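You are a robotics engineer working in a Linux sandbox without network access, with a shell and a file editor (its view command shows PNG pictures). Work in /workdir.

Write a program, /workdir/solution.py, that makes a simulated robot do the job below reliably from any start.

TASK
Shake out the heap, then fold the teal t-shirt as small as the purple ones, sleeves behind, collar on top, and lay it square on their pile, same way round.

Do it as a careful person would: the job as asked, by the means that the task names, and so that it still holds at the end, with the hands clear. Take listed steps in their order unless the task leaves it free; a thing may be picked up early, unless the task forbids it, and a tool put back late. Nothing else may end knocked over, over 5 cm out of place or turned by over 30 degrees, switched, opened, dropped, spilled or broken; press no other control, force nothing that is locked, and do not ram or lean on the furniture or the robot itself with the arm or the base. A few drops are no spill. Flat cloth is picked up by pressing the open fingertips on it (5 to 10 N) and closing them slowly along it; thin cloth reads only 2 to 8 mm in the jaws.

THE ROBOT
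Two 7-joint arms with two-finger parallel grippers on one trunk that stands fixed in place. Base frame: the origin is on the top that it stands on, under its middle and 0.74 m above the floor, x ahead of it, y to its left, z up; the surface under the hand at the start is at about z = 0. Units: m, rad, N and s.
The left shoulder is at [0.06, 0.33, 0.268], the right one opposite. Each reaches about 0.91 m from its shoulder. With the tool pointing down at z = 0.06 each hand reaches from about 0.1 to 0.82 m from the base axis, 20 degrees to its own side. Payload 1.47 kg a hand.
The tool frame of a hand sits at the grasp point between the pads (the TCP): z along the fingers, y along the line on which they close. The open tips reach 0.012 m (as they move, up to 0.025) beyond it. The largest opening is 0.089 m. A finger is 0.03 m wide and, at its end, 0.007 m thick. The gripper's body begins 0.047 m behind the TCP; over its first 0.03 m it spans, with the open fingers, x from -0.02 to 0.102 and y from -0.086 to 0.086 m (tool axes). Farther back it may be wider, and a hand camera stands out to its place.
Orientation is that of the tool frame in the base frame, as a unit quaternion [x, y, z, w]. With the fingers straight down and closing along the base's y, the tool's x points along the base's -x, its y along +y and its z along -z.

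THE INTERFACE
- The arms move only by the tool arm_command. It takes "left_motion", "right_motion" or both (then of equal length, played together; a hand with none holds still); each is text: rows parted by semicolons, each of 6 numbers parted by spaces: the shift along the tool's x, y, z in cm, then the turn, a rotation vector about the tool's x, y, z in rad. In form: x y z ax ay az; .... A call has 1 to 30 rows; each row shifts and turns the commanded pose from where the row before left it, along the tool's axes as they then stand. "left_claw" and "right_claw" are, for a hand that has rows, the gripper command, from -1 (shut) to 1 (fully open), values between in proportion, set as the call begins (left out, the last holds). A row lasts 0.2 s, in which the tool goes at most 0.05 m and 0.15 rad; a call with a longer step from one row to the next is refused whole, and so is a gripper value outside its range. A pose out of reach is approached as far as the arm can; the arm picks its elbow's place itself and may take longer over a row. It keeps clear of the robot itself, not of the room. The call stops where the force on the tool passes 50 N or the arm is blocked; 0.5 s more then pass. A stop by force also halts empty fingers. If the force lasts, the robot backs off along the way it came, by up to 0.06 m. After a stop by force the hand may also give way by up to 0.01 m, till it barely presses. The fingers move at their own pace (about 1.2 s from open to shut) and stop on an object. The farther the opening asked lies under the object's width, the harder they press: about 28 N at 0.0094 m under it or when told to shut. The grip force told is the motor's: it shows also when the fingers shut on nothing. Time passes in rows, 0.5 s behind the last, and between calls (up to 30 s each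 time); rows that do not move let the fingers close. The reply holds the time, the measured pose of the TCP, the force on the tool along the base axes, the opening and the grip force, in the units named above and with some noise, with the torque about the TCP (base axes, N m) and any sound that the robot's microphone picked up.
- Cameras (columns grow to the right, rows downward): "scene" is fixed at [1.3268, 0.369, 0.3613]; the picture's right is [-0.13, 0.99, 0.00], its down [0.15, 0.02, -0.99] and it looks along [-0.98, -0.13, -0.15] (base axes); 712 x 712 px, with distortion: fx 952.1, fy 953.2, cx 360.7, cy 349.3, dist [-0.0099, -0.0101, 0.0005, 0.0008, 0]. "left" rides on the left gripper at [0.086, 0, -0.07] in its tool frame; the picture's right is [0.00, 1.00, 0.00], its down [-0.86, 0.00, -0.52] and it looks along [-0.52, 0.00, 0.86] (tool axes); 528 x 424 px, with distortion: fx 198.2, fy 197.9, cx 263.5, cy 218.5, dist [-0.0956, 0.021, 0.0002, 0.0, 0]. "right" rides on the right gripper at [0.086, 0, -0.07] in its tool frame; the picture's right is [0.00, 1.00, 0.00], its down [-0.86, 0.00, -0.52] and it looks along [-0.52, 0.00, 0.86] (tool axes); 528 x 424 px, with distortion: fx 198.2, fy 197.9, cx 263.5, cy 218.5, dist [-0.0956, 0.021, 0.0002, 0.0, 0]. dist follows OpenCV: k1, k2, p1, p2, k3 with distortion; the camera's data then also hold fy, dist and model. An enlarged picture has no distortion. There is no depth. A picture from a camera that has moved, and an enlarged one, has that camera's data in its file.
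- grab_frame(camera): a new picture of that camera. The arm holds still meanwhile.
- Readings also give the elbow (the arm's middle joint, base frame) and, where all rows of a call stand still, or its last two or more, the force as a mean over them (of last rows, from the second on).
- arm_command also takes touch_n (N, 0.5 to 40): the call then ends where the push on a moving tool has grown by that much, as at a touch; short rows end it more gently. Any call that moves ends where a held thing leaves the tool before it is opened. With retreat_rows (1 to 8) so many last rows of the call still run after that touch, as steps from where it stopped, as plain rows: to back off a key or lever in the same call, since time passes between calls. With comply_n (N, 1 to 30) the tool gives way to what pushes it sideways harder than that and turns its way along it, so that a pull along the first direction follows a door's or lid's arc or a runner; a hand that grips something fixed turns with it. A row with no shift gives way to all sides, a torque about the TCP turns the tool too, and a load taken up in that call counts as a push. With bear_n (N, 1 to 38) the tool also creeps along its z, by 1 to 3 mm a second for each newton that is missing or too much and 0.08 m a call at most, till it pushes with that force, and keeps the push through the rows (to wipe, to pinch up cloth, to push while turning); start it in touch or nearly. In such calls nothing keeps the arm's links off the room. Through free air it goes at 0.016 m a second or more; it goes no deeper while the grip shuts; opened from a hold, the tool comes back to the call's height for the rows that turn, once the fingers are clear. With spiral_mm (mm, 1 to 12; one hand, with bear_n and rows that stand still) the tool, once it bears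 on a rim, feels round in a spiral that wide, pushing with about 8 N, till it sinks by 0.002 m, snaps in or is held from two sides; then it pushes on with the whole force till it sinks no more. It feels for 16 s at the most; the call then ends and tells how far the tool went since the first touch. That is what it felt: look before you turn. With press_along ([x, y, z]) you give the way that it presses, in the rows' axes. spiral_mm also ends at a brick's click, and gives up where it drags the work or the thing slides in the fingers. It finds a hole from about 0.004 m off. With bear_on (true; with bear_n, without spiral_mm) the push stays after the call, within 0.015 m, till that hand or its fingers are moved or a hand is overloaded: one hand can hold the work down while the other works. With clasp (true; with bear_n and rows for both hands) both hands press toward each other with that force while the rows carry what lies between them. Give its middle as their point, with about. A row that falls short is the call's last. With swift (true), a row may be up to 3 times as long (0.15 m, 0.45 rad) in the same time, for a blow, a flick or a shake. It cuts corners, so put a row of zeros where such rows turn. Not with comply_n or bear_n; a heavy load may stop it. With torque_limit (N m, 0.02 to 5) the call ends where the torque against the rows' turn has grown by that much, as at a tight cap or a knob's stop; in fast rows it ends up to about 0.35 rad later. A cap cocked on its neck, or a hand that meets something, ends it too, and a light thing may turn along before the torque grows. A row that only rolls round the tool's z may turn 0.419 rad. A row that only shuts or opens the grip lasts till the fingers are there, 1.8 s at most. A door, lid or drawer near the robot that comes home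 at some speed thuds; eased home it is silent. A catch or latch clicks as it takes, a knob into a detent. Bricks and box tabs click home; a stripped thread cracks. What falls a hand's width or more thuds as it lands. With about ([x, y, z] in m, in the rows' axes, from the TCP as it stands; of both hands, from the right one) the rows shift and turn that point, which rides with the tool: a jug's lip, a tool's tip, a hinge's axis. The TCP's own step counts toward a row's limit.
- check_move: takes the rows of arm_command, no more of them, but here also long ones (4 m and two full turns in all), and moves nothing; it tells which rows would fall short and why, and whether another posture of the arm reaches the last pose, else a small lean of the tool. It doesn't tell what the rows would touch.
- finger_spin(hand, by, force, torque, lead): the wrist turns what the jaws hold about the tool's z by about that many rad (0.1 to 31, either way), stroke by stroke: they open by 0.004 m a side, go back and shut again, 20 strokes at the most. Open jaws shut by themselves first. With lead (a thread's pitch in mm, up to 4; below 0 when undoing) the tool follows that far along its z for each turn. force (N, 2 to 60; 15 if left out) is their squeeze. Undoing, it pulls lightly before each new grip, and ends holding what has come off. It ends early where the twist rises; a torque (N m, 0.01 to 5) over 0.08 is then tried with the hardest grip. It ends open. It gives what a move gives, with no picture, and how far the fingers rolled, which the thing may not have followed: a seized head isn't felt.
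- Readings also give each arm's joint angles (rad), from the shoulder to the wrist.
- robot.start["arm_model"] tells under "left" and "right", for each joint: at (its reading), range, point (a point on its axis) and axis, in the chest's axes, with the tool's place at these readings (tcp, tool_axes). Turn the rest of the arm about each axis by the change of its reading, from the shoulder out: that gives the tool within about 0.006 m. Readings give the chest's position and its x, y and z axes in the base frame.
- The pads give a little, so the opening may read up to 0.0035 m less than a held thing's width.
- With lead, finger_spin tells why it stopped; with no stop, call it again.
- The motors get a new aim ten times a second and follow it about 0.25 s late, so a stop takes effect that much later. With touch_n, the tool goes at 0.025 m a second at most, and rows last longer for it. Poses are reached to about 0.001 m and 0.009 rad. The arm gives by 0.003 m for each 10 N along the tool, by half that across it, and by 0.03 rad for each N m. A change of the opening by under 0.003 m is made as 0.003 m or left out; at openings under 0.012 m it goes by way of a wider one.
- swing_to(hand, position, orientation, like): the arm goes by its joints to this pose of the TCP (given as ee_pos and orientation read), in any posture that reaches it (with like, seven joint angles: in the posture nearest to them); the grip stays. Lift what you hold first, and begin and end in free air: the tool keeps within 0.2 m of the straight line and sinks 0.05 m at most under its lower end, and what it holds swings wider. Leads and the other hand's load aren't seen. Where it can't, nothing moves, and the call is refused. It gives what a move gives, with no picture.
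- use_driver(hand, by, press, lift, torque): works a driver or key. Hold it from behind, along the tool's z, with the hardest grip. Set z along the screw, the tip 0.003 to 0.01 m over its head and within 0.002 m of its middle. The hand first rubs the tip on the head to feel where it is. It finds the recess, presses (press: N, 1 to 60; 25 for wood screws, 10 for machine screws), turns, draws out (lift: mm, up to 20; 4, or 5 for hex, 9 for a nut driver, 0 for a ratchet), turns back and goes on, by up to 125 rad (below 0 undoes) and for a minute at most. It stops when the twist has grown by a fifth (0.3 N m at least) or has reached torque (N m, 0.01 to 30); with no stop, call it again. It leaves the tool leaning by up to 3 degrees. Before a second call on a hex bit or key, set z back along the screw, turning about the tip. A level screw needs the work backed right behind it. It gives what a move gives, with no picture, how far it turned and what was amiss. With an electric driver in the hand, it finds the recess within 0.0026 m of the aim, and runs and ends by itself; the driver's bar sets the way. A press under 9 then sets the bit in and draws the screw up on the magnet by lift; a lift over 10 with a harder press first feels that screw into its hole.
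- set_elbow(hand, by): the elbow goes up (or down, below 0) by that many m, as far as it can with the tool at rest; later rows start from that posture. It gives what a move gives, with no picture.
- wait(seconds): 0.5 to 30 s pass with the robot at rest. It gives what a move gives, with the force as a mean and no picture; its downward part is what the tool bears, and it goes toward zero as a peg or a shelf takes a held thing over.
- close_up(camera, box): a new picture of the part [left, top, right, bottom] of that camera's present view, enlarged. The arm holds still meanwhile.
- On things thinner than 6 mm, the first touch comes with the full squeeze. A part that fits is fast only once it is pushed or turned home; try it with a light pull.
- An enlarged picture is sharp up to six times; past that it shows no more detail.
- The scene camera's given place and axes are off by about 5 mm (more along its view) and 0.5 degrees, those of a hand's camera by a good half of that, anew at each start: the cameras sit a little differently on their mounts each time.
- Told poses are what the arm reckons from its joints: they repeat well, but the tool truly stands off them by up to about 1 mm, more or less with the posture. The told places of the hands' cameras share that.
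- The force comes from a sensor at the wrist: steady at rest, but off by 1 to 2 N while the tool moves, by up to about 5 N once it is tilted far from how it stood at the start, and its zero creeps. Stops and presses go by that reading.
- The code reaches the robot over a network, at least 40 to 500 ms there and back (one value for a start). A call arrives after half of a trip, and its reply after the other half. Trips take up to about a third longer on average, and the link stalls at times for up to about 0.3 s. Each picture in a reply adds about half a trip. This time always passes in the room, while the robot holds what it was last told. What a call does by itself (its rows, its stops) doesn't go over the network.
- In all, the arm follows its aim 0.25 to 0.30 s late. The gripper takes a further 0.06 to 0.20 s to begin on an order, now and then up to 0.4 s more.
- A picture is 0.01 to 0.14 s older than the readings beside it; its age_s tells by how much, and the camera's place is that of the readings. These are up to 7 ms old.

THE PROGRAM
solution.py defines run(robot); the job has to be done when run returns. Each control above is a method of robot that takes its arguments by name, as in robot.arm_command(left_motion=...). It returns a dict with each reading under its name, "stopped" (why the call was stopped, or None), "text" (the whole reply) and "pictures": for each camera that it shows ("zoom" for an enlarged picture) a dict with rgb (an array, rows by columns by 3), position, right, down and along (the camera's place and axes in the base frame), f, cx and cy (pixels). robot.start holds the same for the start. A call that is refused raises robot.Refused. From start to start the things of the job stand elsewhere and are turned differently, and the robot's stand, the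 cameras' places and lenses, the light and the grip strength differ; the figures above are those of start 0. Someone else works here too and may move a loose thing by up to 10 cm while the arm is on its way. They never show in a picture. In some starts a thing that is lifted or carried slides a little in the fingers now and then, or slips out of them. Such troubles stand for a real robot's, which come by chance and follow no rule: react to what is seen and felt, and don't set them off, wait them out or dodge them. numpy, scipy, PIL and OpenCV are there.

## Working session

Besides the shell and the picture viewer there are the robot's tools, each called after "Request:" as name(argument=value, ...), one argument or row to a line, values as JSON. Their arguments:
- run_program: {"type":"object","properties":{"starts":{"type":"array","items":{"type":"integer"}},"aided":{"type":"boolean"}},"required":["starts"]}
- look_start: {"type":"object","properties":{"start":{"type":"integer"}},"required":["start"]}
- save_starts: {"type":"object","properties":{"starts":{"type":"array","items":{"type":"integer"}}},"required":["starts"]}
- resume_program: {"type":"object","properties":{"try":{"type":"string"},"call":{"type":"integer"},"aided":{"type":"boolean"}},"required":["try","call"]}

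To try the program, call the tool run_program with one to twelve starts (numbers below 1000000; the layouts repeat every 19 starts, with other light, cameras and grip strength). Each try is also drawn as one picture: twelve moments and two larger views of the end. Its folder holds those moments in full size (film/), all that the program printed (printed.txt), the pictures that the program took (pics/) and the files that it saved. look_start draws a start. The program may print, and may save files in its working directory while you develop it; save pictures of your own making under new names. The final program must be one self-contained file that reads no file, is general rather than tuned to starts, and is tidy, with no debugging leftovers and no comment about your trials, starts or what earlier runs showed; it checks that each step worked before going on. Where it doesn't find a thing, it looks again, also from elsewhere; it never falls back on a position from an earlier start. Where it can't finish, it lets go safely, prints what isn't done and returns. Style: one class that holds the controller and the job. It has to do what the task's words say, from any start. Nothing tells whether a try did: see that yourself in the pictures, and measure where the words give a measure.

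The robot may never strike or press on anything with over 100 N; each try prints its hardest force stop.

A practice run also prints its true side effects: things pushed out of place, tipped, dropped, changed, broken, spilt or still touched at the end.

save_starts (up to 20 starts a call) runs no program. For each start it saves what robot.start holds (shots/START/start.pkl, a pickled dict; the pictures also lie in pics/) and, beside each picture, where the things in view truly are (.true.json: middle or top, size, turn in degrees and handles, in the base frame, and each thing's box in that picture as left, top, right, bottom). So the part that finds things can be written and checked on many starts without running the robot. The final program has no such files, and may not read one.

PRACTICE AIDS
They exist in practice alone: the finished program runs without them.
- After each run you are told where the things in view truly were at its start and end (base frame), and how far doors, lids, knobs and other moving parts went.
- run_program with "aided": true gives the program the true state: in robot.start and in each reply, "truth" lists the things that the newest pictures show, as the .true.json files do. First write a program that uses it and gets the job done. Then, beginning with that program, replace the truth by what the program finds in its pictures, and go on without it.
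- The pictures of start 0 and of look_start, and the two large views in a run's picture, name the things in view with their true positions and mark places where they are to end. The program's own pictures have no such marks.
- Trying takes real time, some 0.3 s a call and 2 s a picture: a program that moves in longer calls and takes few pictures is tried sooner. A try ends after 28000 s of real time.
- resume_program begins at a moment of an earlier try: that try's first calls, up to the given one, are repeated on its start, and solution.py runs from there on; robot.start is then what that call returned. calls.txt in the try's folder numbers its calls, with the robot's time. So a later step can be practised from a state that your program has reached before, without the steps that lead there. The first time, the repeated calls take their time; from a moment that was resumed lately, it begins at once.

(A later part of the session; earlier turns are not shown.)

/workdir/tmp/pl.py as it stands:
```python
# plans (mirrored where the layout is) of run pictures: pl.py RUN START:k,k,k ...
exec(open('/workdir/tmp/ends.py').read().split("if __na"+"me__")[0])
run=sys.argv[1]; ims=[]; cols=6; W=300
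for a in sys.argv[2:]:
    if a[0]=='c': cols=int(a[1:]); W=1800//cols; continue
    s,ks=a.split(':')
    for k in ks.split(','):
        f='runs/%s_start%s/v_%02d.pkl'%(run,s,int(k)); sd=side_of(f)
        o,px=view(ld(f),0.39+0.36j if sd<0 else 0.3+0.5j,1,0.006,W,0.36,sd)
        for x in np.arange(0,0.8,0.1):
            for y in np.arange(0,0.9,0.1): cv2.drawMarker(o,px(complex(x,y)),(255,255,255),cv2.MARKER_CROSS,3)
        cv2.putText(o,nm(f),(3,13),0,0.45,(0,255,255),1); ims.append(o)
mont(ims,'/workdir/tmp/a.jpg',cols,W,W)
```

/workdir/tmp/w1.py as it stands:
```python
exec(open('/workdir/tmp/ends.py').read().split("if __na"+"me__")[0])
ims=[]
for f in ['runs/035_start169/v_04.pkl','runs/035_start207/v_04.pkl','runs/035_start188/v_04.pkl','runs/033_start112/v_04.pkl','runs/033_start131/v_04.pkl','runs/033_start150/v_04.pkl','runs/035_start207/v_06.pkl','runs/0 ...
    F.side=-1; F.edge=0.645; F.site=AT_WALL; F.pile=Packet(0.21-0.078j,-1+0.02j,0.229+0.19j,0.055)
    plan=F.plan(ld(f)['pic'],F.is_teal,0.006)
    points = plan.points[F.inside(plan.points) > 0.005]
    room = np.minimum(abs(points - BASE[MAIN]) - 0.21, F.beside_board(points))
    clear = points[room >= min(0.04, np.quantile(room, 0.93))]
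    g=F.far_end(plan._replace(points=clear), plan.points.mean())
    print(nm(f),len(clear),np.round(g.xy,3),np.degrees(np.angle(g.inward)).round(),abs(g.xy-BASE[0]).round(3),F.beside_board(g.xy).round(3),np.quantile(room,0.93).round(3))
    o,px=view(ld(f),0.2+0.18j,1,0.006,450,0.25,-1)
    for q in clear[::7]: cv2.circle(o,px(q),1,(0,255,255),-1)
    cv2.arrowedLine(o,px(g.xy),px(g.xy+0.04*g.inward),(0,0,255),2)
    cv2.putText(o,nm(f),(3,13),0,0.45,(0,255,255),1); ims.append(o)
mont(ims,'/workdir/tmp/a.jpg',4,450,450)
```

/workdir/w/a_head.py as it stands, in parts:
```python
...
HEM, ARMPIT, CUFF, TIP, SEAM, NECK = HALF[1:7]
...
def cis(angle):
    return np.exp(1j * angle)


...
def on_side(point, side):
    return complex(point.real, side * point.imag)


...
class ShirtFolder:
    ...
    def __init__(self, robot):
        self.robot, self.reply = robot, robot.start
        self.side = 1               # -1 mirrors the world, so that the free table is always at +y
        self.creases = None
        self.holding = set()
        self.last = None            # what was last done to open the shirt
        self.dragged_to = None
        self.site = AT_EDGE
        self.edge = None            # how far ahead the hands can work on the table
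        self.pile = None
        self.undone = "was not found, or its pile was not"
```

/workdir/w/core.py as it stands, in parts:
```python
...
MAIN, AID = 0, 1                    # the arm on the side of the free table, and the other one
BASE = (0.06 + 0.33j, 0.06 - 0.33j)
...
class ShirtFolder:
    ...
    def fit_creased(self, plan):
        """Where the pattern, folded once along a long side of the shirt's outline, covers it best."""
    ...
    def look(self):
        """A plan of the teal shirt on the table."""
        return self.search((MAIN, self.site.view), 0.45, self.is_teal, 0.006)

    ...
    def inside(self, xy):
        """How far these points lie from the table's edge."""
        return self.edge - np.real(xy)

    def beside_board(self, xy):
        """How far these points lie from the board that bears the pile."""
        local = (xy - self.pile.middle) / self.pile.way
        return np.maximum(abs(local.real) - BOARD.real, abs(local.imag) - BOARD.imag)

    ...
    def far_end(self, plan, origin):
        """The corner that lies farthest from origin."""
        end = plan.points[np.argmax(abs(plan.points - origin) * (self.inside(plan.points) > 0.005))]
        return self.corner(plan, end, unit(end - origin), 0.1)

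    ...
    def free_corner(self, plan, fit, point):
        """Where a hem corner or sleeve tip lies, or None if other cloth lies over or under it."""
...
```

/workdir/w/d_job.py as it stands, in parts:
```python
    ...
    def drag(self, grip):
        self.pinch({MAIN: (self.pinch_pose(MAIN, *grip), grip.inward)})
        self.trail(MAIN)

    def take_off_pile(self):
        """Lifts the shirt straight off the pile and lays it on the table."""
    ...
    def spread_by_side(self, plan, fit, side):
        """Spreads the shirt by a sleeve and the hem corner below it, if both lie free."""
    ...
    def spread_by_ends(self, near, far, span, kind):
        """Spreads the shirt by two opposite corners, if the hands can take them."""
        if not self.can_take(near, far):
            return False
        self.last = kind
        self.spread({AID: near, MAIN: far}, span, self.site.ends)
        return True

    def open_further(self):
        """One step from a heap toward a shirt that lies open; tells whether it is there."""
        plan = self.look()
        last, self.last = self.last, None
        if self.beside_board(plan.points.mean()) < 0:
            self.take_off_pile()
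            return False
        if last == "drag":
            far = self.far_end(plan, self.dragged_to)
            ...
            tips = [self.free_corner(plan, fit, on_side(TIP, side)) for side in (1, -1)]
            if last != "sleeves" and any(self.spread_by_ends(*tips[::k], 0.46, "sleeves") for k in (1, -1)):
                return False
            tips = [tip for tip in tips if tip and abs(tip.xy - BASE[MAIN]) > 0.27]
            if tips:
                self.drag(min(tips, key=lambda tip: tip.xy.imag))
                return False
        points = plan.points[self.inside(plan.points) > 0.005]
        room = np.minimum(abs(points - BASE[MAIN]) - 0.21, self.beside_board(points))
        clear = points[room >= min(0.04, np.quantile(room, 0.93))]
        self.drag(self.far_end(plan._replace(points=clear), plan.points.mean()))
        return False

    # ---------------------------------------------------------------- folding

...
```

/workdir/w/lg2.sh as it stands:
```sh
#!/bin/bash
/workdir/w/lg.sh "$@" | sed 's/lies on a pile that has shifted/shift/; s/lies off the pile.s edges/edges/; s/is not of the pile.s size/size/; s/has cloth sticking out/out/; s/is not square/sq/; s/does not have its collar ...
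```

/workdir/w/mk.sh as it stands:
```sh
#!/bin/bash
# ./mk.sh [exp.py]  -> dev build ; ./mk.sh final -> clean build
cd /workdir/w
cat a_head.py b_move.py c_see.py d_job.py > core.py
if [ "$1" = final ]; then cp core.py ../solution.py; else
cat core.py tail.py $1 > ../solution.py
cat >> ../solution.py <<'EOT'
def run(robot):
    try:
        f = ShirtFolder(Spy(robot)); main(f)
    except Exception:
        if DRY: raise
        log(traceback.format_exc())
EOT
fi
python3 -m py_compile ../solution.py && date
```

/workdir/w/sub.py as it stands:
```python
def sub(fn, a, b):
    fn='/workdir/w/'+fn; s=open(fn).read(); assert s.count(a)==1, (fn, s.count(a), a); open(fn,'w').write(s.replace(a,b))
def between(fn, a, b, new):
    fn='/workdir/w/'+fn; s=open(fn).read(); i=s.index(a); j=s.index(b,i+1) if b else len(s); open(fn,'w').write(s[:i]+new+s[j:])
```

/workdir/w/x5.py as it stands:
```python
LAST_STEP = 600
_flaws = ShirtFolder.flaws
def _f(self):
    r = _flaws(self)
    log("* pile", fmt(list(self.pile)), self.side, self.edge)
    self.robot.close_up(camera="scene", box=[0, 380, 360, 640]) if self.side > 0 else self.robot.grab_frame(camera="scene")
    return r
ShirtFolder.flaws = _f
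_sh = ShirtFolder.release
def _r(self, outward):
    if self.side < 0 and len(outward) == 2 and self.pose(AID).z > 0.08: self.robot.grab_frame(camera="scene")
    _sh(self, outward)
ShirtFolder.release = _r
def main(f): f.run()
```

View /workdir/tmp/a.jpg

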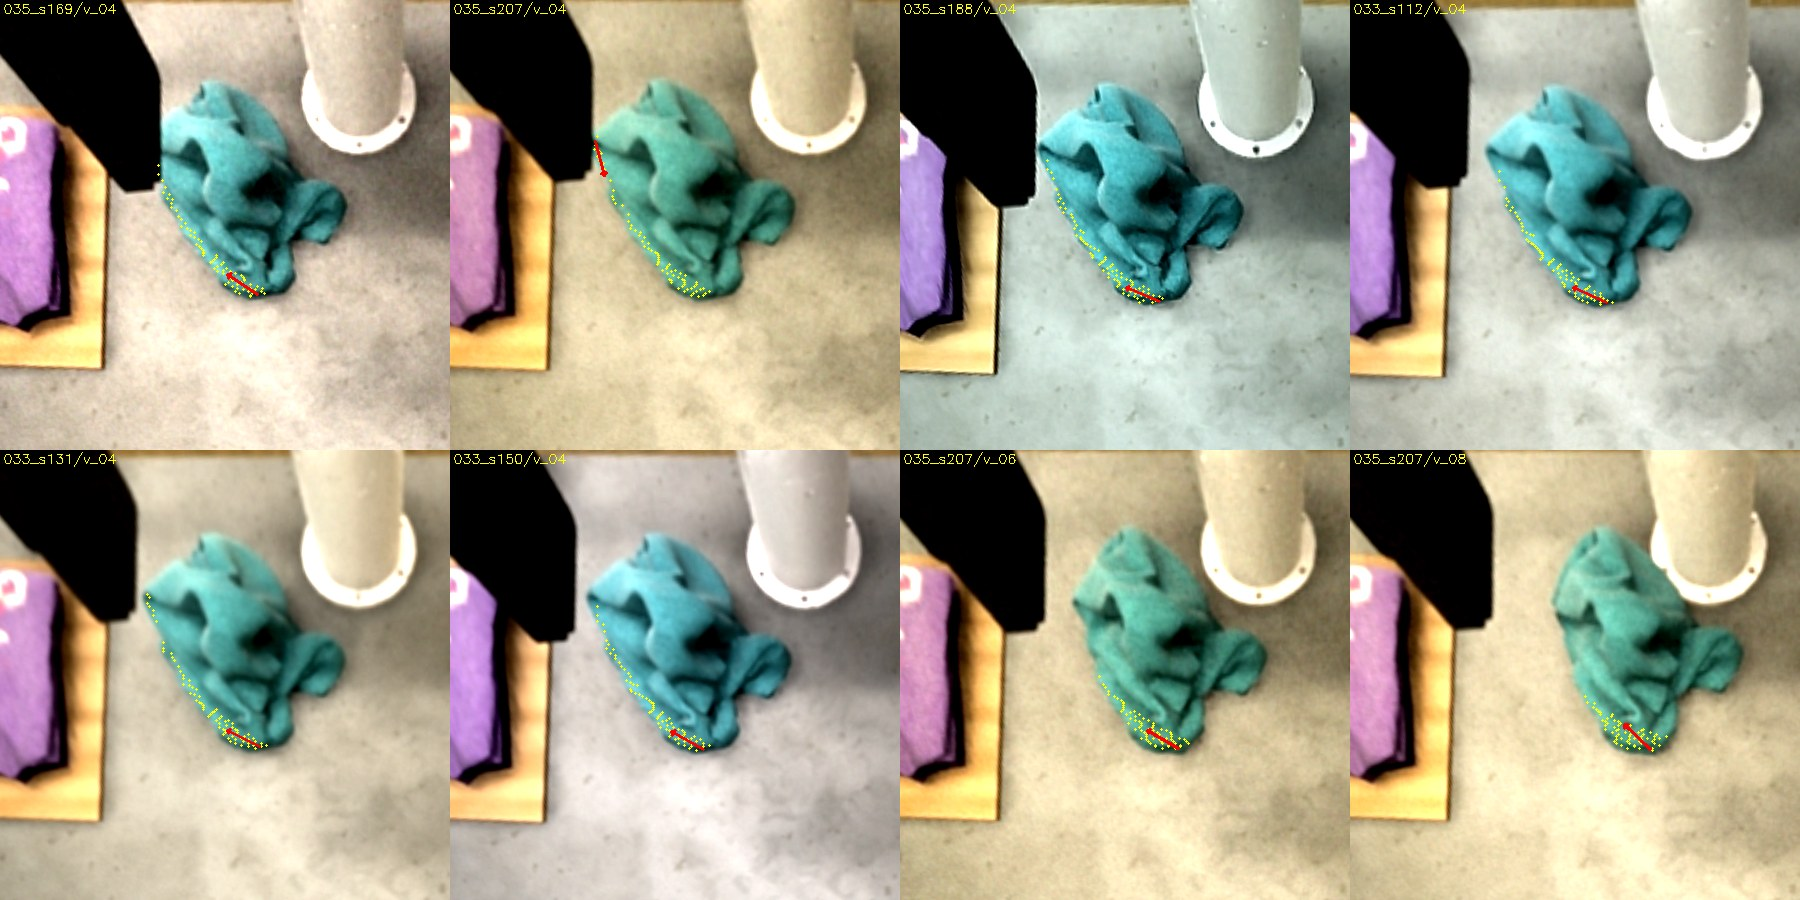

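```bash
cd /workdir/w; python3 - <<'EOF'
from sub import *
sub('d_job.py','''        room = np.minimum(abs(points - BASE[MAIN]) - 0.21, self.beside_board(points))
''','''        room = np.min([abs(points - BASE[MAIN]) - 0.21, abs(points) - 0.16, self.beside_board(points)], axis=0)
''')
EOF
sed -i 's/room = np.minimum(abs(points - BASE\[MAIN\]) - 0.21, F.beside_board(points))/room = np.min([abs(points - BASE[MAIN]) - 0.21, abs(points) - 0.16, F.beside_board(points)], axis=0)/' ../tmp/w1.py
sed -i 's/LAST_STEP = 600/LAST_STEP = 800/' x5.py
./mk.sh x5.py; cd ..; python3 tmp/w1.py; python3 w/fake.py 6 $(ls runs/030_start25/v_*.pkl) 2>&1 | tail -8; python3 w/dry17.py 2>&1 | tail -5
```

```text
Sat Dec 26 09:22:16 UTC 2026
035_s169/v_04 507 (0.278+0.216j) -125.0 0.246 0.16 0.025
035_s207/v_04 499 (0.277+0.218j) -115.0 0.244 0.163 0.028
035_s188/v_04 564 (0.284+0.219j) -112.0 0.25 0.163 0.034
033_s112/v_04 549 (0.286+0.216j) -114.0 0.253 0.16 0.037
033_s131/v_04 513 (0.279+0.223j) -112.0 0.244 0.167 0.028
033_s150/v_04 529 (0.282+0.213j) -118.0 0.251 0.157 0.033
035_s207/v_06 488 (0.281+0.24j) -120.0 0.239 0.184 0.017
035_s207/v_08 470 (0.283+0.264j) -134.0 0.233 0.208 0.003
= packet [(0.372,0.075) (0.945,-0.326) (0.209,0.183) (0.051,0.001)]
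= flaws {lies on a pile that has shifted:0.000 lies off the pile's edges:0.856 is not of the pile's size:0.947 has cloth sticking out:0.693 is not square:0.574 does not lie like the others:0.148 has its collar off the middle:0.206}
* pile [(0.364,0.069) (0.955,-0.297) (0.230,0.189) (0.055,-0.004)] 1 0.5550000000000002
  #201 PIC v_17 scene 
  #202 t=314.7/4 swi r p=[ 0.4  -0.1   0.35] F=[0. 0. 0.] w=0.0890 e=[ 0.05 -0.34  0.57] q=[ 0.6 -0.2  0.   1.9  0.   1.4 -0. ]
  #203 t=316.7/4 swi l p=[0.32 0.5  0.45] F=[0. 0. 0.] w=0.0250 e=[-0.08  0.3   0.53] q=[-0.3 -0.7 -0.2  2.  -0.1  1.6  0.1]
  #204 t=317.5/4 arm l p=[0.32 0.5  0.45] F=[0. 0. 0.] w=0.0890 e=[-0.08  0.3   0.53] q=[-0.3 -0.7 -0.2  2.  -0.1  1.6  0.1]
out of pictures
       right tcp [ 0.119 -0.012  0.097] cam [0.149 0.072 0.18 ] wrist [ 0.215 -0.061  0.319]
  #112 t=188.1/1 arm l p=[0.136 0.142 0.182] F=[0. 0. 0.] w=0.0250 e=[-0.09  0.44  0.5 ] q=[ 0.7 -0.9  0.1  2.9  0.4  1.4  2.2]
  #112 t=188.1/1 arm r p=[ 0.139 -0.022  0.182] F=[0. 0. 0.] w=0.0250 e=[ 0.05 -0.42  0.55] q=[ 1.3 -0.5 -0.3  2.7  0.4  1.  -0.7]
       left tcp [0.136 0.142 0.182] cam [0.159 0.251 0.232] wrist [0.231 0.177 0.407]
       right tcp [ 0.139 -0.022  0.182] cam [0.169 0.062 0.265] wrist [ 0.235 -0.071  0.404]
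```

```bash
cd /workdir; python3 tmp/pl.py 033 131:8,9,10,11,12,13,14,16,17,19 150:8,16,18,19,20,21,22 112:8,9,10,11 ; cp tmp/a.jpg tmp/b.jpg; python3 tmp/pl.py 035 188:7,8,9,10,11,13,15,17,18,19,20 169:11,13,15,17,19,21
```

```text
(no output)
```

View /workdir/tmp/b.jpg

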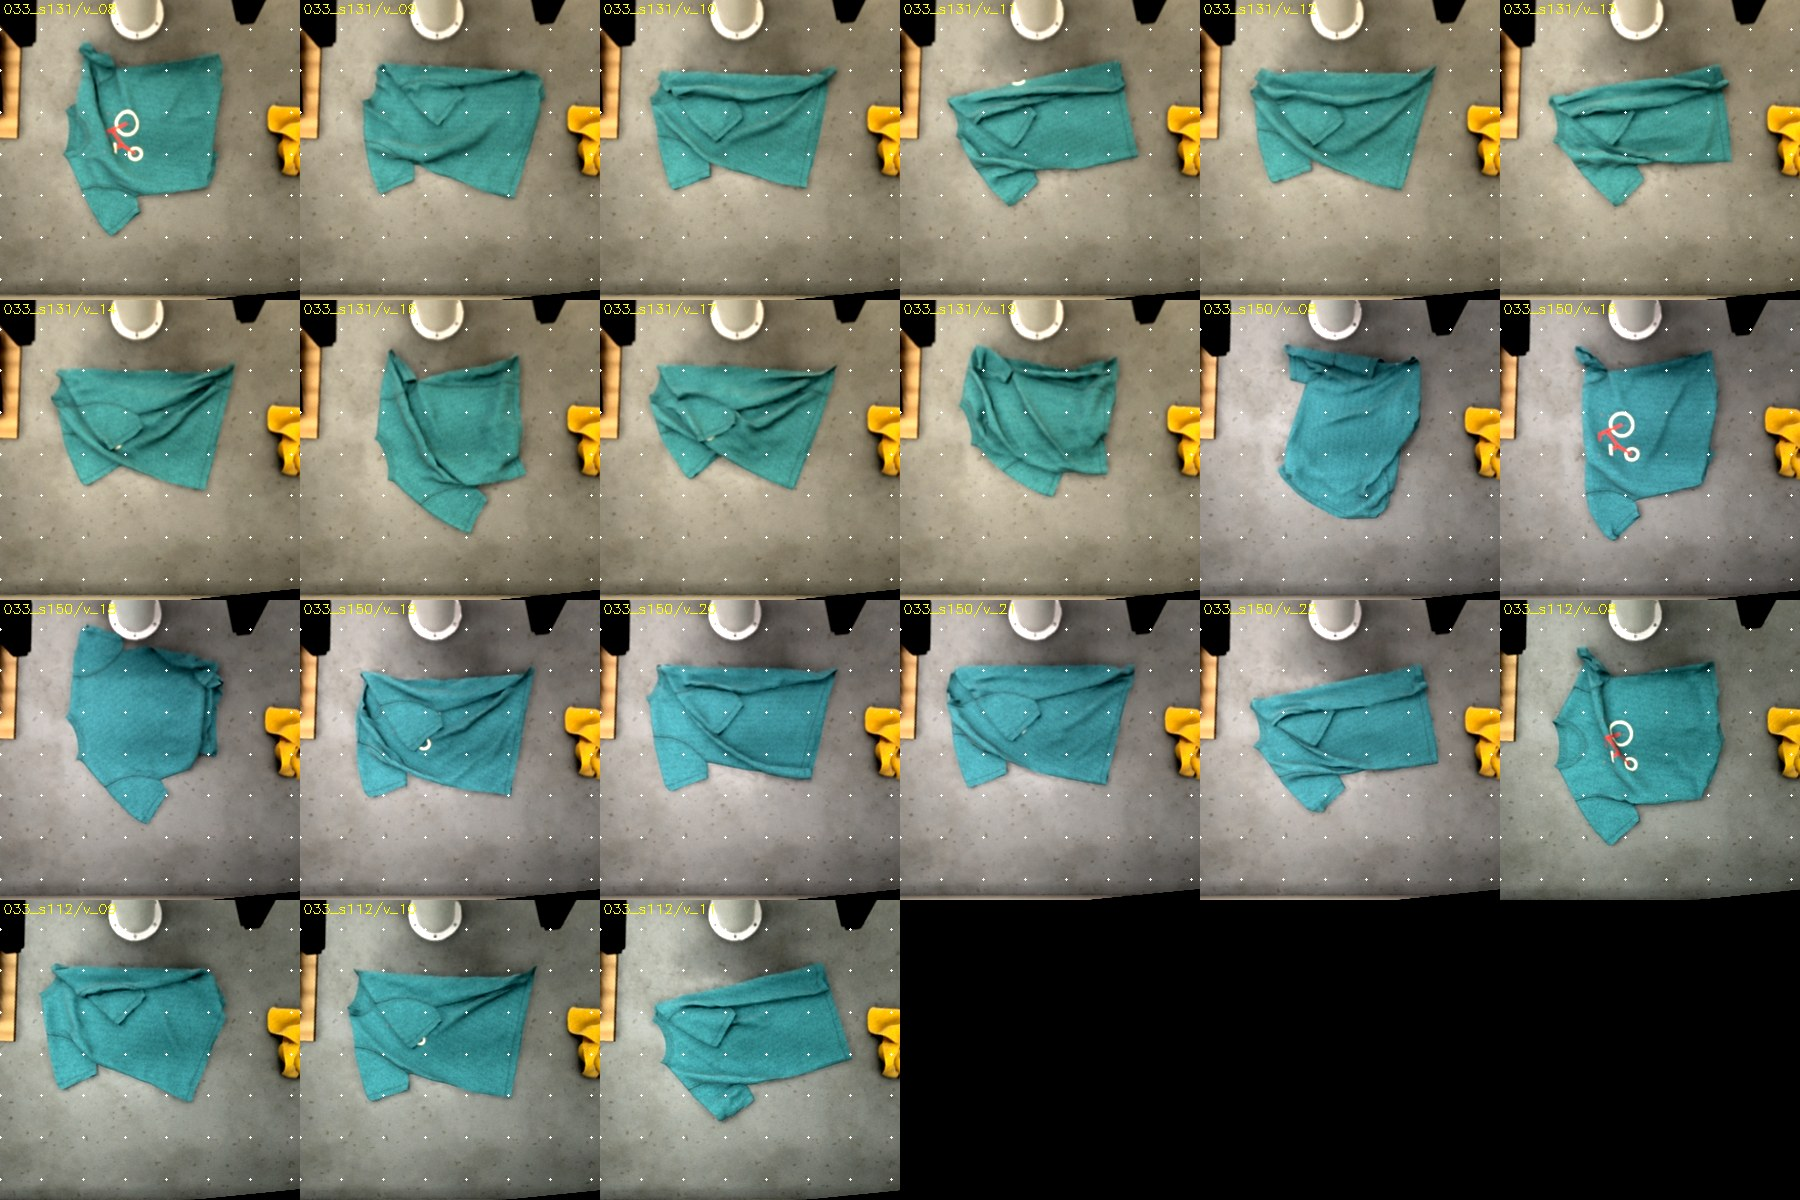

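View /workdir/tmp/a.jpg

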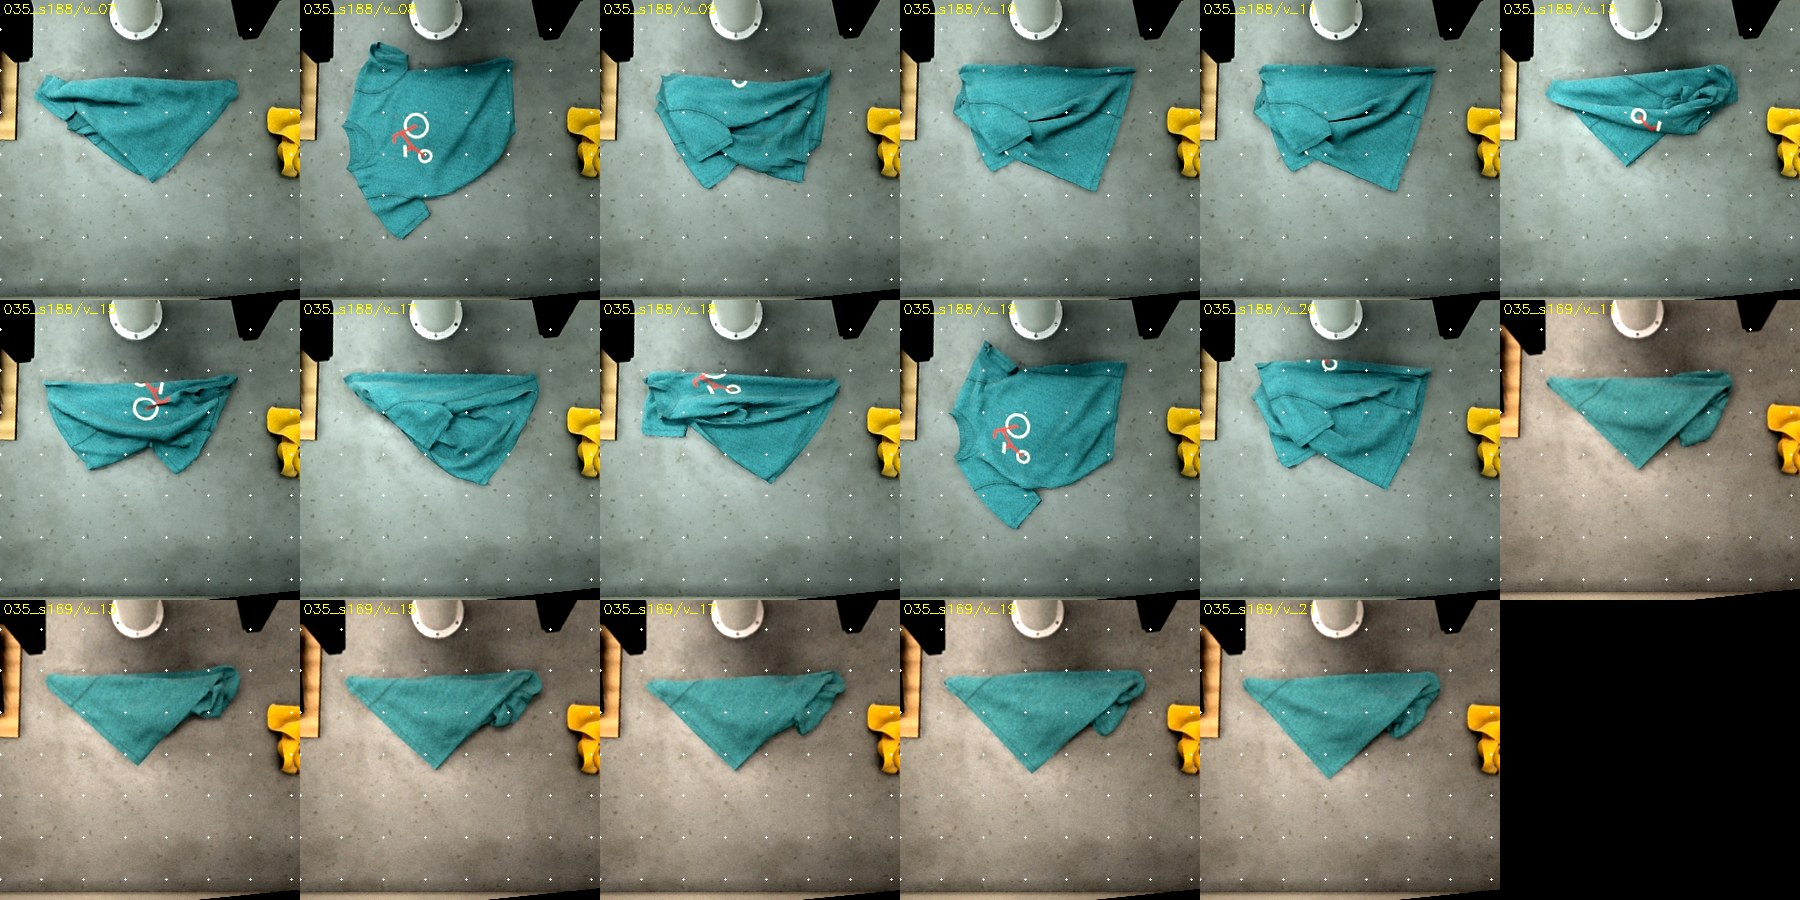

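```bash
cd /workdir/w; python3 - <<'EOF'
from sub import *
between('d_job.py','    def open_further(self):','    # ---------------------------------------------------------------- folding','''    def loose_end(self, plan):
        """A corner that the main hand can take; where the shirt stays tangled, another one each time."""
        self.tangles += 1
        points = plan.points[self.inside(plan.points) > 0.005]
        room = np.min([abs(points - BASE[MAIN]) - 0.21, abs(points) - 0.16, self.beside_board(points)], axis=0)
        clear = plan._replace(points=points[room >= min(0.04, np.quantile(room, 0.93))])
        return self.far_end(clear, plan.points.mean() - 0.3 * cis(2.4 * (self.tangles - 4)) * (self.tangles >= 4))

    def open_further(self):
        """One step from a heap toward a shirt that lies open; tells whether it is there."""
        plan = self.look()
        last, self.last = self.last, None
        if self.beside_board(plan.points.mean()) < 0:
            self.take_off_pile()
            return False
        if last == "drag":
            far = self.far_end(plan, self.dragged_to)
            near = self.far_end(plan, far.xy)
            length = abs(far.xy - near.xy)
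            if length < 0.4 or not self.spread_by_ends(near, far, min(length - 0.01, 0.48), "ends"):
                self.drag(far)
            return False
        fit = self.fit_creased(plan)
        if fit.score > 0.85:
            if any(self.spread_by_side(plan, fit, side) for side in (1, -1)):
                self.tangles = 0
                return True
            tips = [self.free_corner(plan, fit, on_side(TIP, side)) for side in (1, -1)]
            if last != "sleeves" and any(self.spread_by_ends(*tips[::k], 0.46, "sleeves") for k in (1, -1)):
                return False
            tips = [tip for tip in tips if tip and abs(tip.xy - BASE[MAIN]) > 0.27]
            if tips:
                self.drag(min(tips, key=lambda tip: tip.xy.imag))
                return False
        self.drag(self.loose_end(plan))
        return False

''')
sub('a_head.py','''        self.dragged_to = None
''','''        self.dragged_to = None
        self.tangles = 0            # how often the shirt has been found tangled since it last lay open
''')
EOF
./mk.sh x5.py; cd ..; for r in 023 025 030 033 035; do w/lg2.sh $r | grep -o -E '^=== [0-9a-z_]+|c\([-0-9]+ [0-9.]+\)|DRAG|SPREAD|F1|F2|RECOVER|TAKE_OFF' | tr '\n' ' ' | sed 's/===/\n/g; s/DRAG/D/g; s/SPREAD/S/g; s/RECOVER/R/g'; done | cut -c1-260
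```

```text
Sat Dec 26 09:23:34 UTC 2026

 023_start0 D S c(-156 0.93) S F1 R c(-61 0.94) D S c(-152 0.93) S F1 S S S F2 TAKE_OFF R TAKE_OFF R TAKE_OFF R TAKE_OFF R TAKE_OFF R 
 023_start1 D S R D S c(-14 0.95) S c(-143 0.95) S F1 S F2 TAKE_OFF R TAKE_OFF R TAKE_OFF R TAKE_OFF R TAKE_OFF R TAKE_OFF R TAKE_OFF R 
 023_start2 D S c(-10 0.92) S c(-155 0.96) S F1 R c(-62 0.94) D S c(-152 0.95) S F1 S S S F2 TAKE_OFF R D S c(-35 0.90) S F1 S S S S S F2 
 023_start3 D S c(-10 0.93) S c(-156 0.95) S F1 R c(-63 0.94) D S c(-145 0.96) S F1 S F2 TAKE_OFF R TAKE_OFF R TAKE_OFF R TAKE_OFF R 
 023_start4 D S c(-142 0.95) S F1 R c(-57 0.91) D S c(-149 0.94) S F1 S S F2 R c(-51 0.86) D S c(68 0.93) D S c(-148 0.96) S F1 S S F2 R 
 023_start5 D S c(-11 0.93) S c(-151 0.93) S F1 R c(-56 0.92) D S c(-147 0.94) S F1 S S F2 TAKE_OFF R TAKE_OFF R TAKE_OFF R 
 023_start6 D S c(-10 0.93) S c(-142 0.95) S F1 S F2 TAKE_OFF R TAKE_OFF R TAKE_OFF R TAKE_OFF R TAKE_OFF R TAKE_OFF R TAKE_OFF R TAKE_OFF R 
 023_start8 D S c(50 0.82) D R c(-170 0.81) D S c(-57 0.88) D S c(149 0.94) D S c(74 0.82) D S c(-152 0.94) S F1 S S F2 
 023_start9 D D S c(-24 0.91) S R S c(-150 0.94) S F1 S F2 TAKE_OFF R TAKE_OFF R TAKE_OFF R TAKE_OFF R TAKE_OFF R TAKE_OFF R 
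 023_start10 D S c(-156 0.96) S c(-150 0.94) S F1 S S S F2 TAKE_OFF R TAKE_OFF R TAKE_OFF R TAKE_OFF R TAKE_OFF R 
 023_start11 D S c(-148 0.95) S F1 R c(-62 0.93) D S c(-151 0.95) S R c(-42 0.88) D S c(70 0.91) D S c(-155 0.95) S F1 R c(-58 0.94) D S c(-149 0.95) S F1 S S S F2 
 023_start13 D S c(-3 0.91) S F1 R c(-57 0.94) D S c(-147 0.94) S F1 S S F2 TAKE_OFF R TAKE_OFF R TAKE_OFF R TAKE_OFF R 
 025_start0 D S c(-156 0.94) S F1 R c(-65 0.94) D S c(-151 0.95) S F1 S F2 
 025_start1 D R D S c(-24 0.82) D S c(68 0.86) D S c(-148 0.95) S F1 S F2 
 025_start2 D S c(-10 0.91) S c(-156 0.95) S F1 R c(-60 0.94) D S c(-152 0.95) S F1 S S S F2 
 025_start3 D S c(-10 0.93) S c(-157 0.95) S F1 R c(-53 0.91) D S c(-153 0.95) S F1 S S R c(-80 0.93) S F1 S S F2 
 025_start4 D S c(-6 0.93) S c(-148 0.95) S F1 S F2 
 025_start5 D S c(-13 0.93) S c(-151 0.93) S F1 S F2 TAKE_OFF D D S c(-93 0.95) S F1 S S F2 
 025_start12 D S c(-155 0.95) S F1 R c(-60 0.94) D S c(-151 0.94) S F1 S S R c(-79 0.93) D S c(-10 0.95) S c(-152 0.94) S F1 R c(-57 0.94) D S c(-155 0.95) S F1 S S S F2 
 025_start13 D S R D S R D S c(-4 0.91) S c(-149 0.94) S F1 S S S F2 
 025_start14 D S c(-148 0.94) S F1 S S S F2 
 025_start15 D D S c(-10 0.91) S c(-142 0.94) S F1 S S F2 
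 025_start16 D S c(-9 0.90) S c(-137 0.92) S F1 S F2 
 025_start18 D S c(-156 0.94) S F1 R c(-56 0.93) D S c(-149 0.94) S F1 S S S F2 
 030_start19 D S c(-155 0.93) S F1 R c(-60 0.94) D S c(-153 0.93) S F1 S F2 
 030_start20 D S c(-1 0.93) S F1 R D S c(136 0.94) D D S c(-13 0.90) S c(-133 0.92) S F1 S S F2 
 030_start21 D S c(-10 0.93) S c(-154 0.95) S F1 R c(-61 0.94) D S c(-151 0.94) S F1 S F2 
 030_start25 D R D S c(-22 0.91) S c(-51 0.95) D S c(-153 0.93) S F1 S F2 
 030_start27 D R D S c(-25 0.91) S c(-149 0.94) S F1 S S F2 
 030_start28 D S c(-143 0.95) S F1 S F2 TAKE_OFF D S c(69 0.90) D S 
 030_start29 D S c(-157 0.94) S F1 R c(-63 0.94) D S c(-151 0.93) S F1 S F2 
 030_start30 D S R D S c(-4 0.90) S c(-145 0.94) S F1 S F2 
 030_start36 D D S c(-179 0.94) S F1 S R c(-114 0.93) S F1 R c(-79 0.93) S F1 R c(-74 0.83) D S c(-81 0.87) S F1 R c(-12 0.82) D S c(177 0.96) S F1 S S S S R 
 030_start55 D D S c(180 0.96) S F1 S S S S S F2 
 030_start74 D D S c(-47 0.90) S F1 R c(-6 0.90) D S c(-177 0.96) S F1 S F2 
 030_start93 D D S c(180 0.93) S F1 S S R c(-106 0.94) S F1 S R c(-106 0.94) S F1 S R c(-107 0.92) S F1 S R 
 033_start22 D S c(-11 0.92) S c(-151 0.94) S F1 R c(-57 0.93) D S c(-147 0.95) S F1 S F2 
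 033_start23 D R D S c(-96 0.91) D S c(-12 0.91) S c(-148 0.92) S F1 S S F2 
 033_start24 D S c(100 0.91) D S c(-142 0.95) S F1 S F2 
 033_start31 D S c(-158 0.95) S F1 S F2 TAKE_OFF D S c(70 0.92) D S c(-152 0.94) S F1 S F2 
 033_start32 D S c(-11 0.93) S c(-146 0.94) S F1 S S S F2 R D S c(-94 0.92) S F1 S F2 R 
 033_start33 D S c(-149 0.95) S F1 S F2 
 033_start34 D D S c(-26 0.94) S c(-149 0.92) S F1 S S F2 
 033_start35 D S c(-148 0.94) S F1 S S S F2 
 033_start37 D S c(-159 0.93) S F1 R c(-64 0.94) D S c(-149 0.94) S F1 S F2 
 033_start112 D D S c(-175 0.94) S F1 S S S F2 
 033_start131 D D S c(-177 0.95) S F1 S S S S S S R c(-108 0.91) S F1 S R c(-112 0.90) S F1 R c(172 0.81) D S D 
 033_start150 D D S c(-26 0.89) S F1 R c(156 0.86) D D D D S c(-48 0.94) S c(-179 0.93) S F1 R c(-79 0.89) S F1 S S S S F2 
 035_start26 
 035_start42 D S c(-12 0.95) S c(-150 0.93) S F1 S S S F2 
 035_start43 D S c(82 0.82) D S c(-167 0.82) D S c(155 0.89) D S c(70 0.95) D S c(-149 0.96) S F1 S S R c(-77 0.91) D S c(2 0.95) S c(-145 0.92) S F1 R 
 035_start47 D S c(81 0.81) D S c(-144 0.91) S F1 S S F2 
 035_start49 D S c(-13 0.90) S c(-148 0.94) S F1 S F2 
 035_start50 D S c(-157 0.93) S F1 S S F2 
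 035_start51 D S R D S c(-7 0.86) S c(-150 0.94) S F1 S R c(-71 0.91) D S c(147 0.90) D S c(-12 0.94) S c(-149 0.94) S F1 S S S S S F2 
 035_start52 D R D S c(-22 0.85) D S c(68 0.93) D S c(-150 0.96) S F1 S S F2 TAKE_OFF D S c(147 0.93) D S 
 035_start54 D S c(-13 0.84) D S c(146 0.90) D S c(-150 0.95) S F1 S F2 
 035_start169 TAKE_OFF R TAKE_OFF D D S D S D S D S D S c(-85 0.81) D S c(-85 0.82) D 
 035_start188 D D S c(-134 0.89) S F1 S S R c(91 0.88) D S c(-84 0.81) D S c(93 0.82) D S c(-126 0.85) S c(-130 0.89) S F1 S R c(91 0.89) D 
 035_start207 TAKE_OFF R TAKE_OFF R TAKE_OFF R TAKE_OFF R TAKE_OFF R TAKE_OFF R TAKE_OFF R TAKE_OFF R TAKE_OFF R TAKE_OFF R TAKE_OFF R TAKE_OFF R TAKE_OFF R TAKE_OFF R TAKE_OFF R TAKE_OFF R 
```

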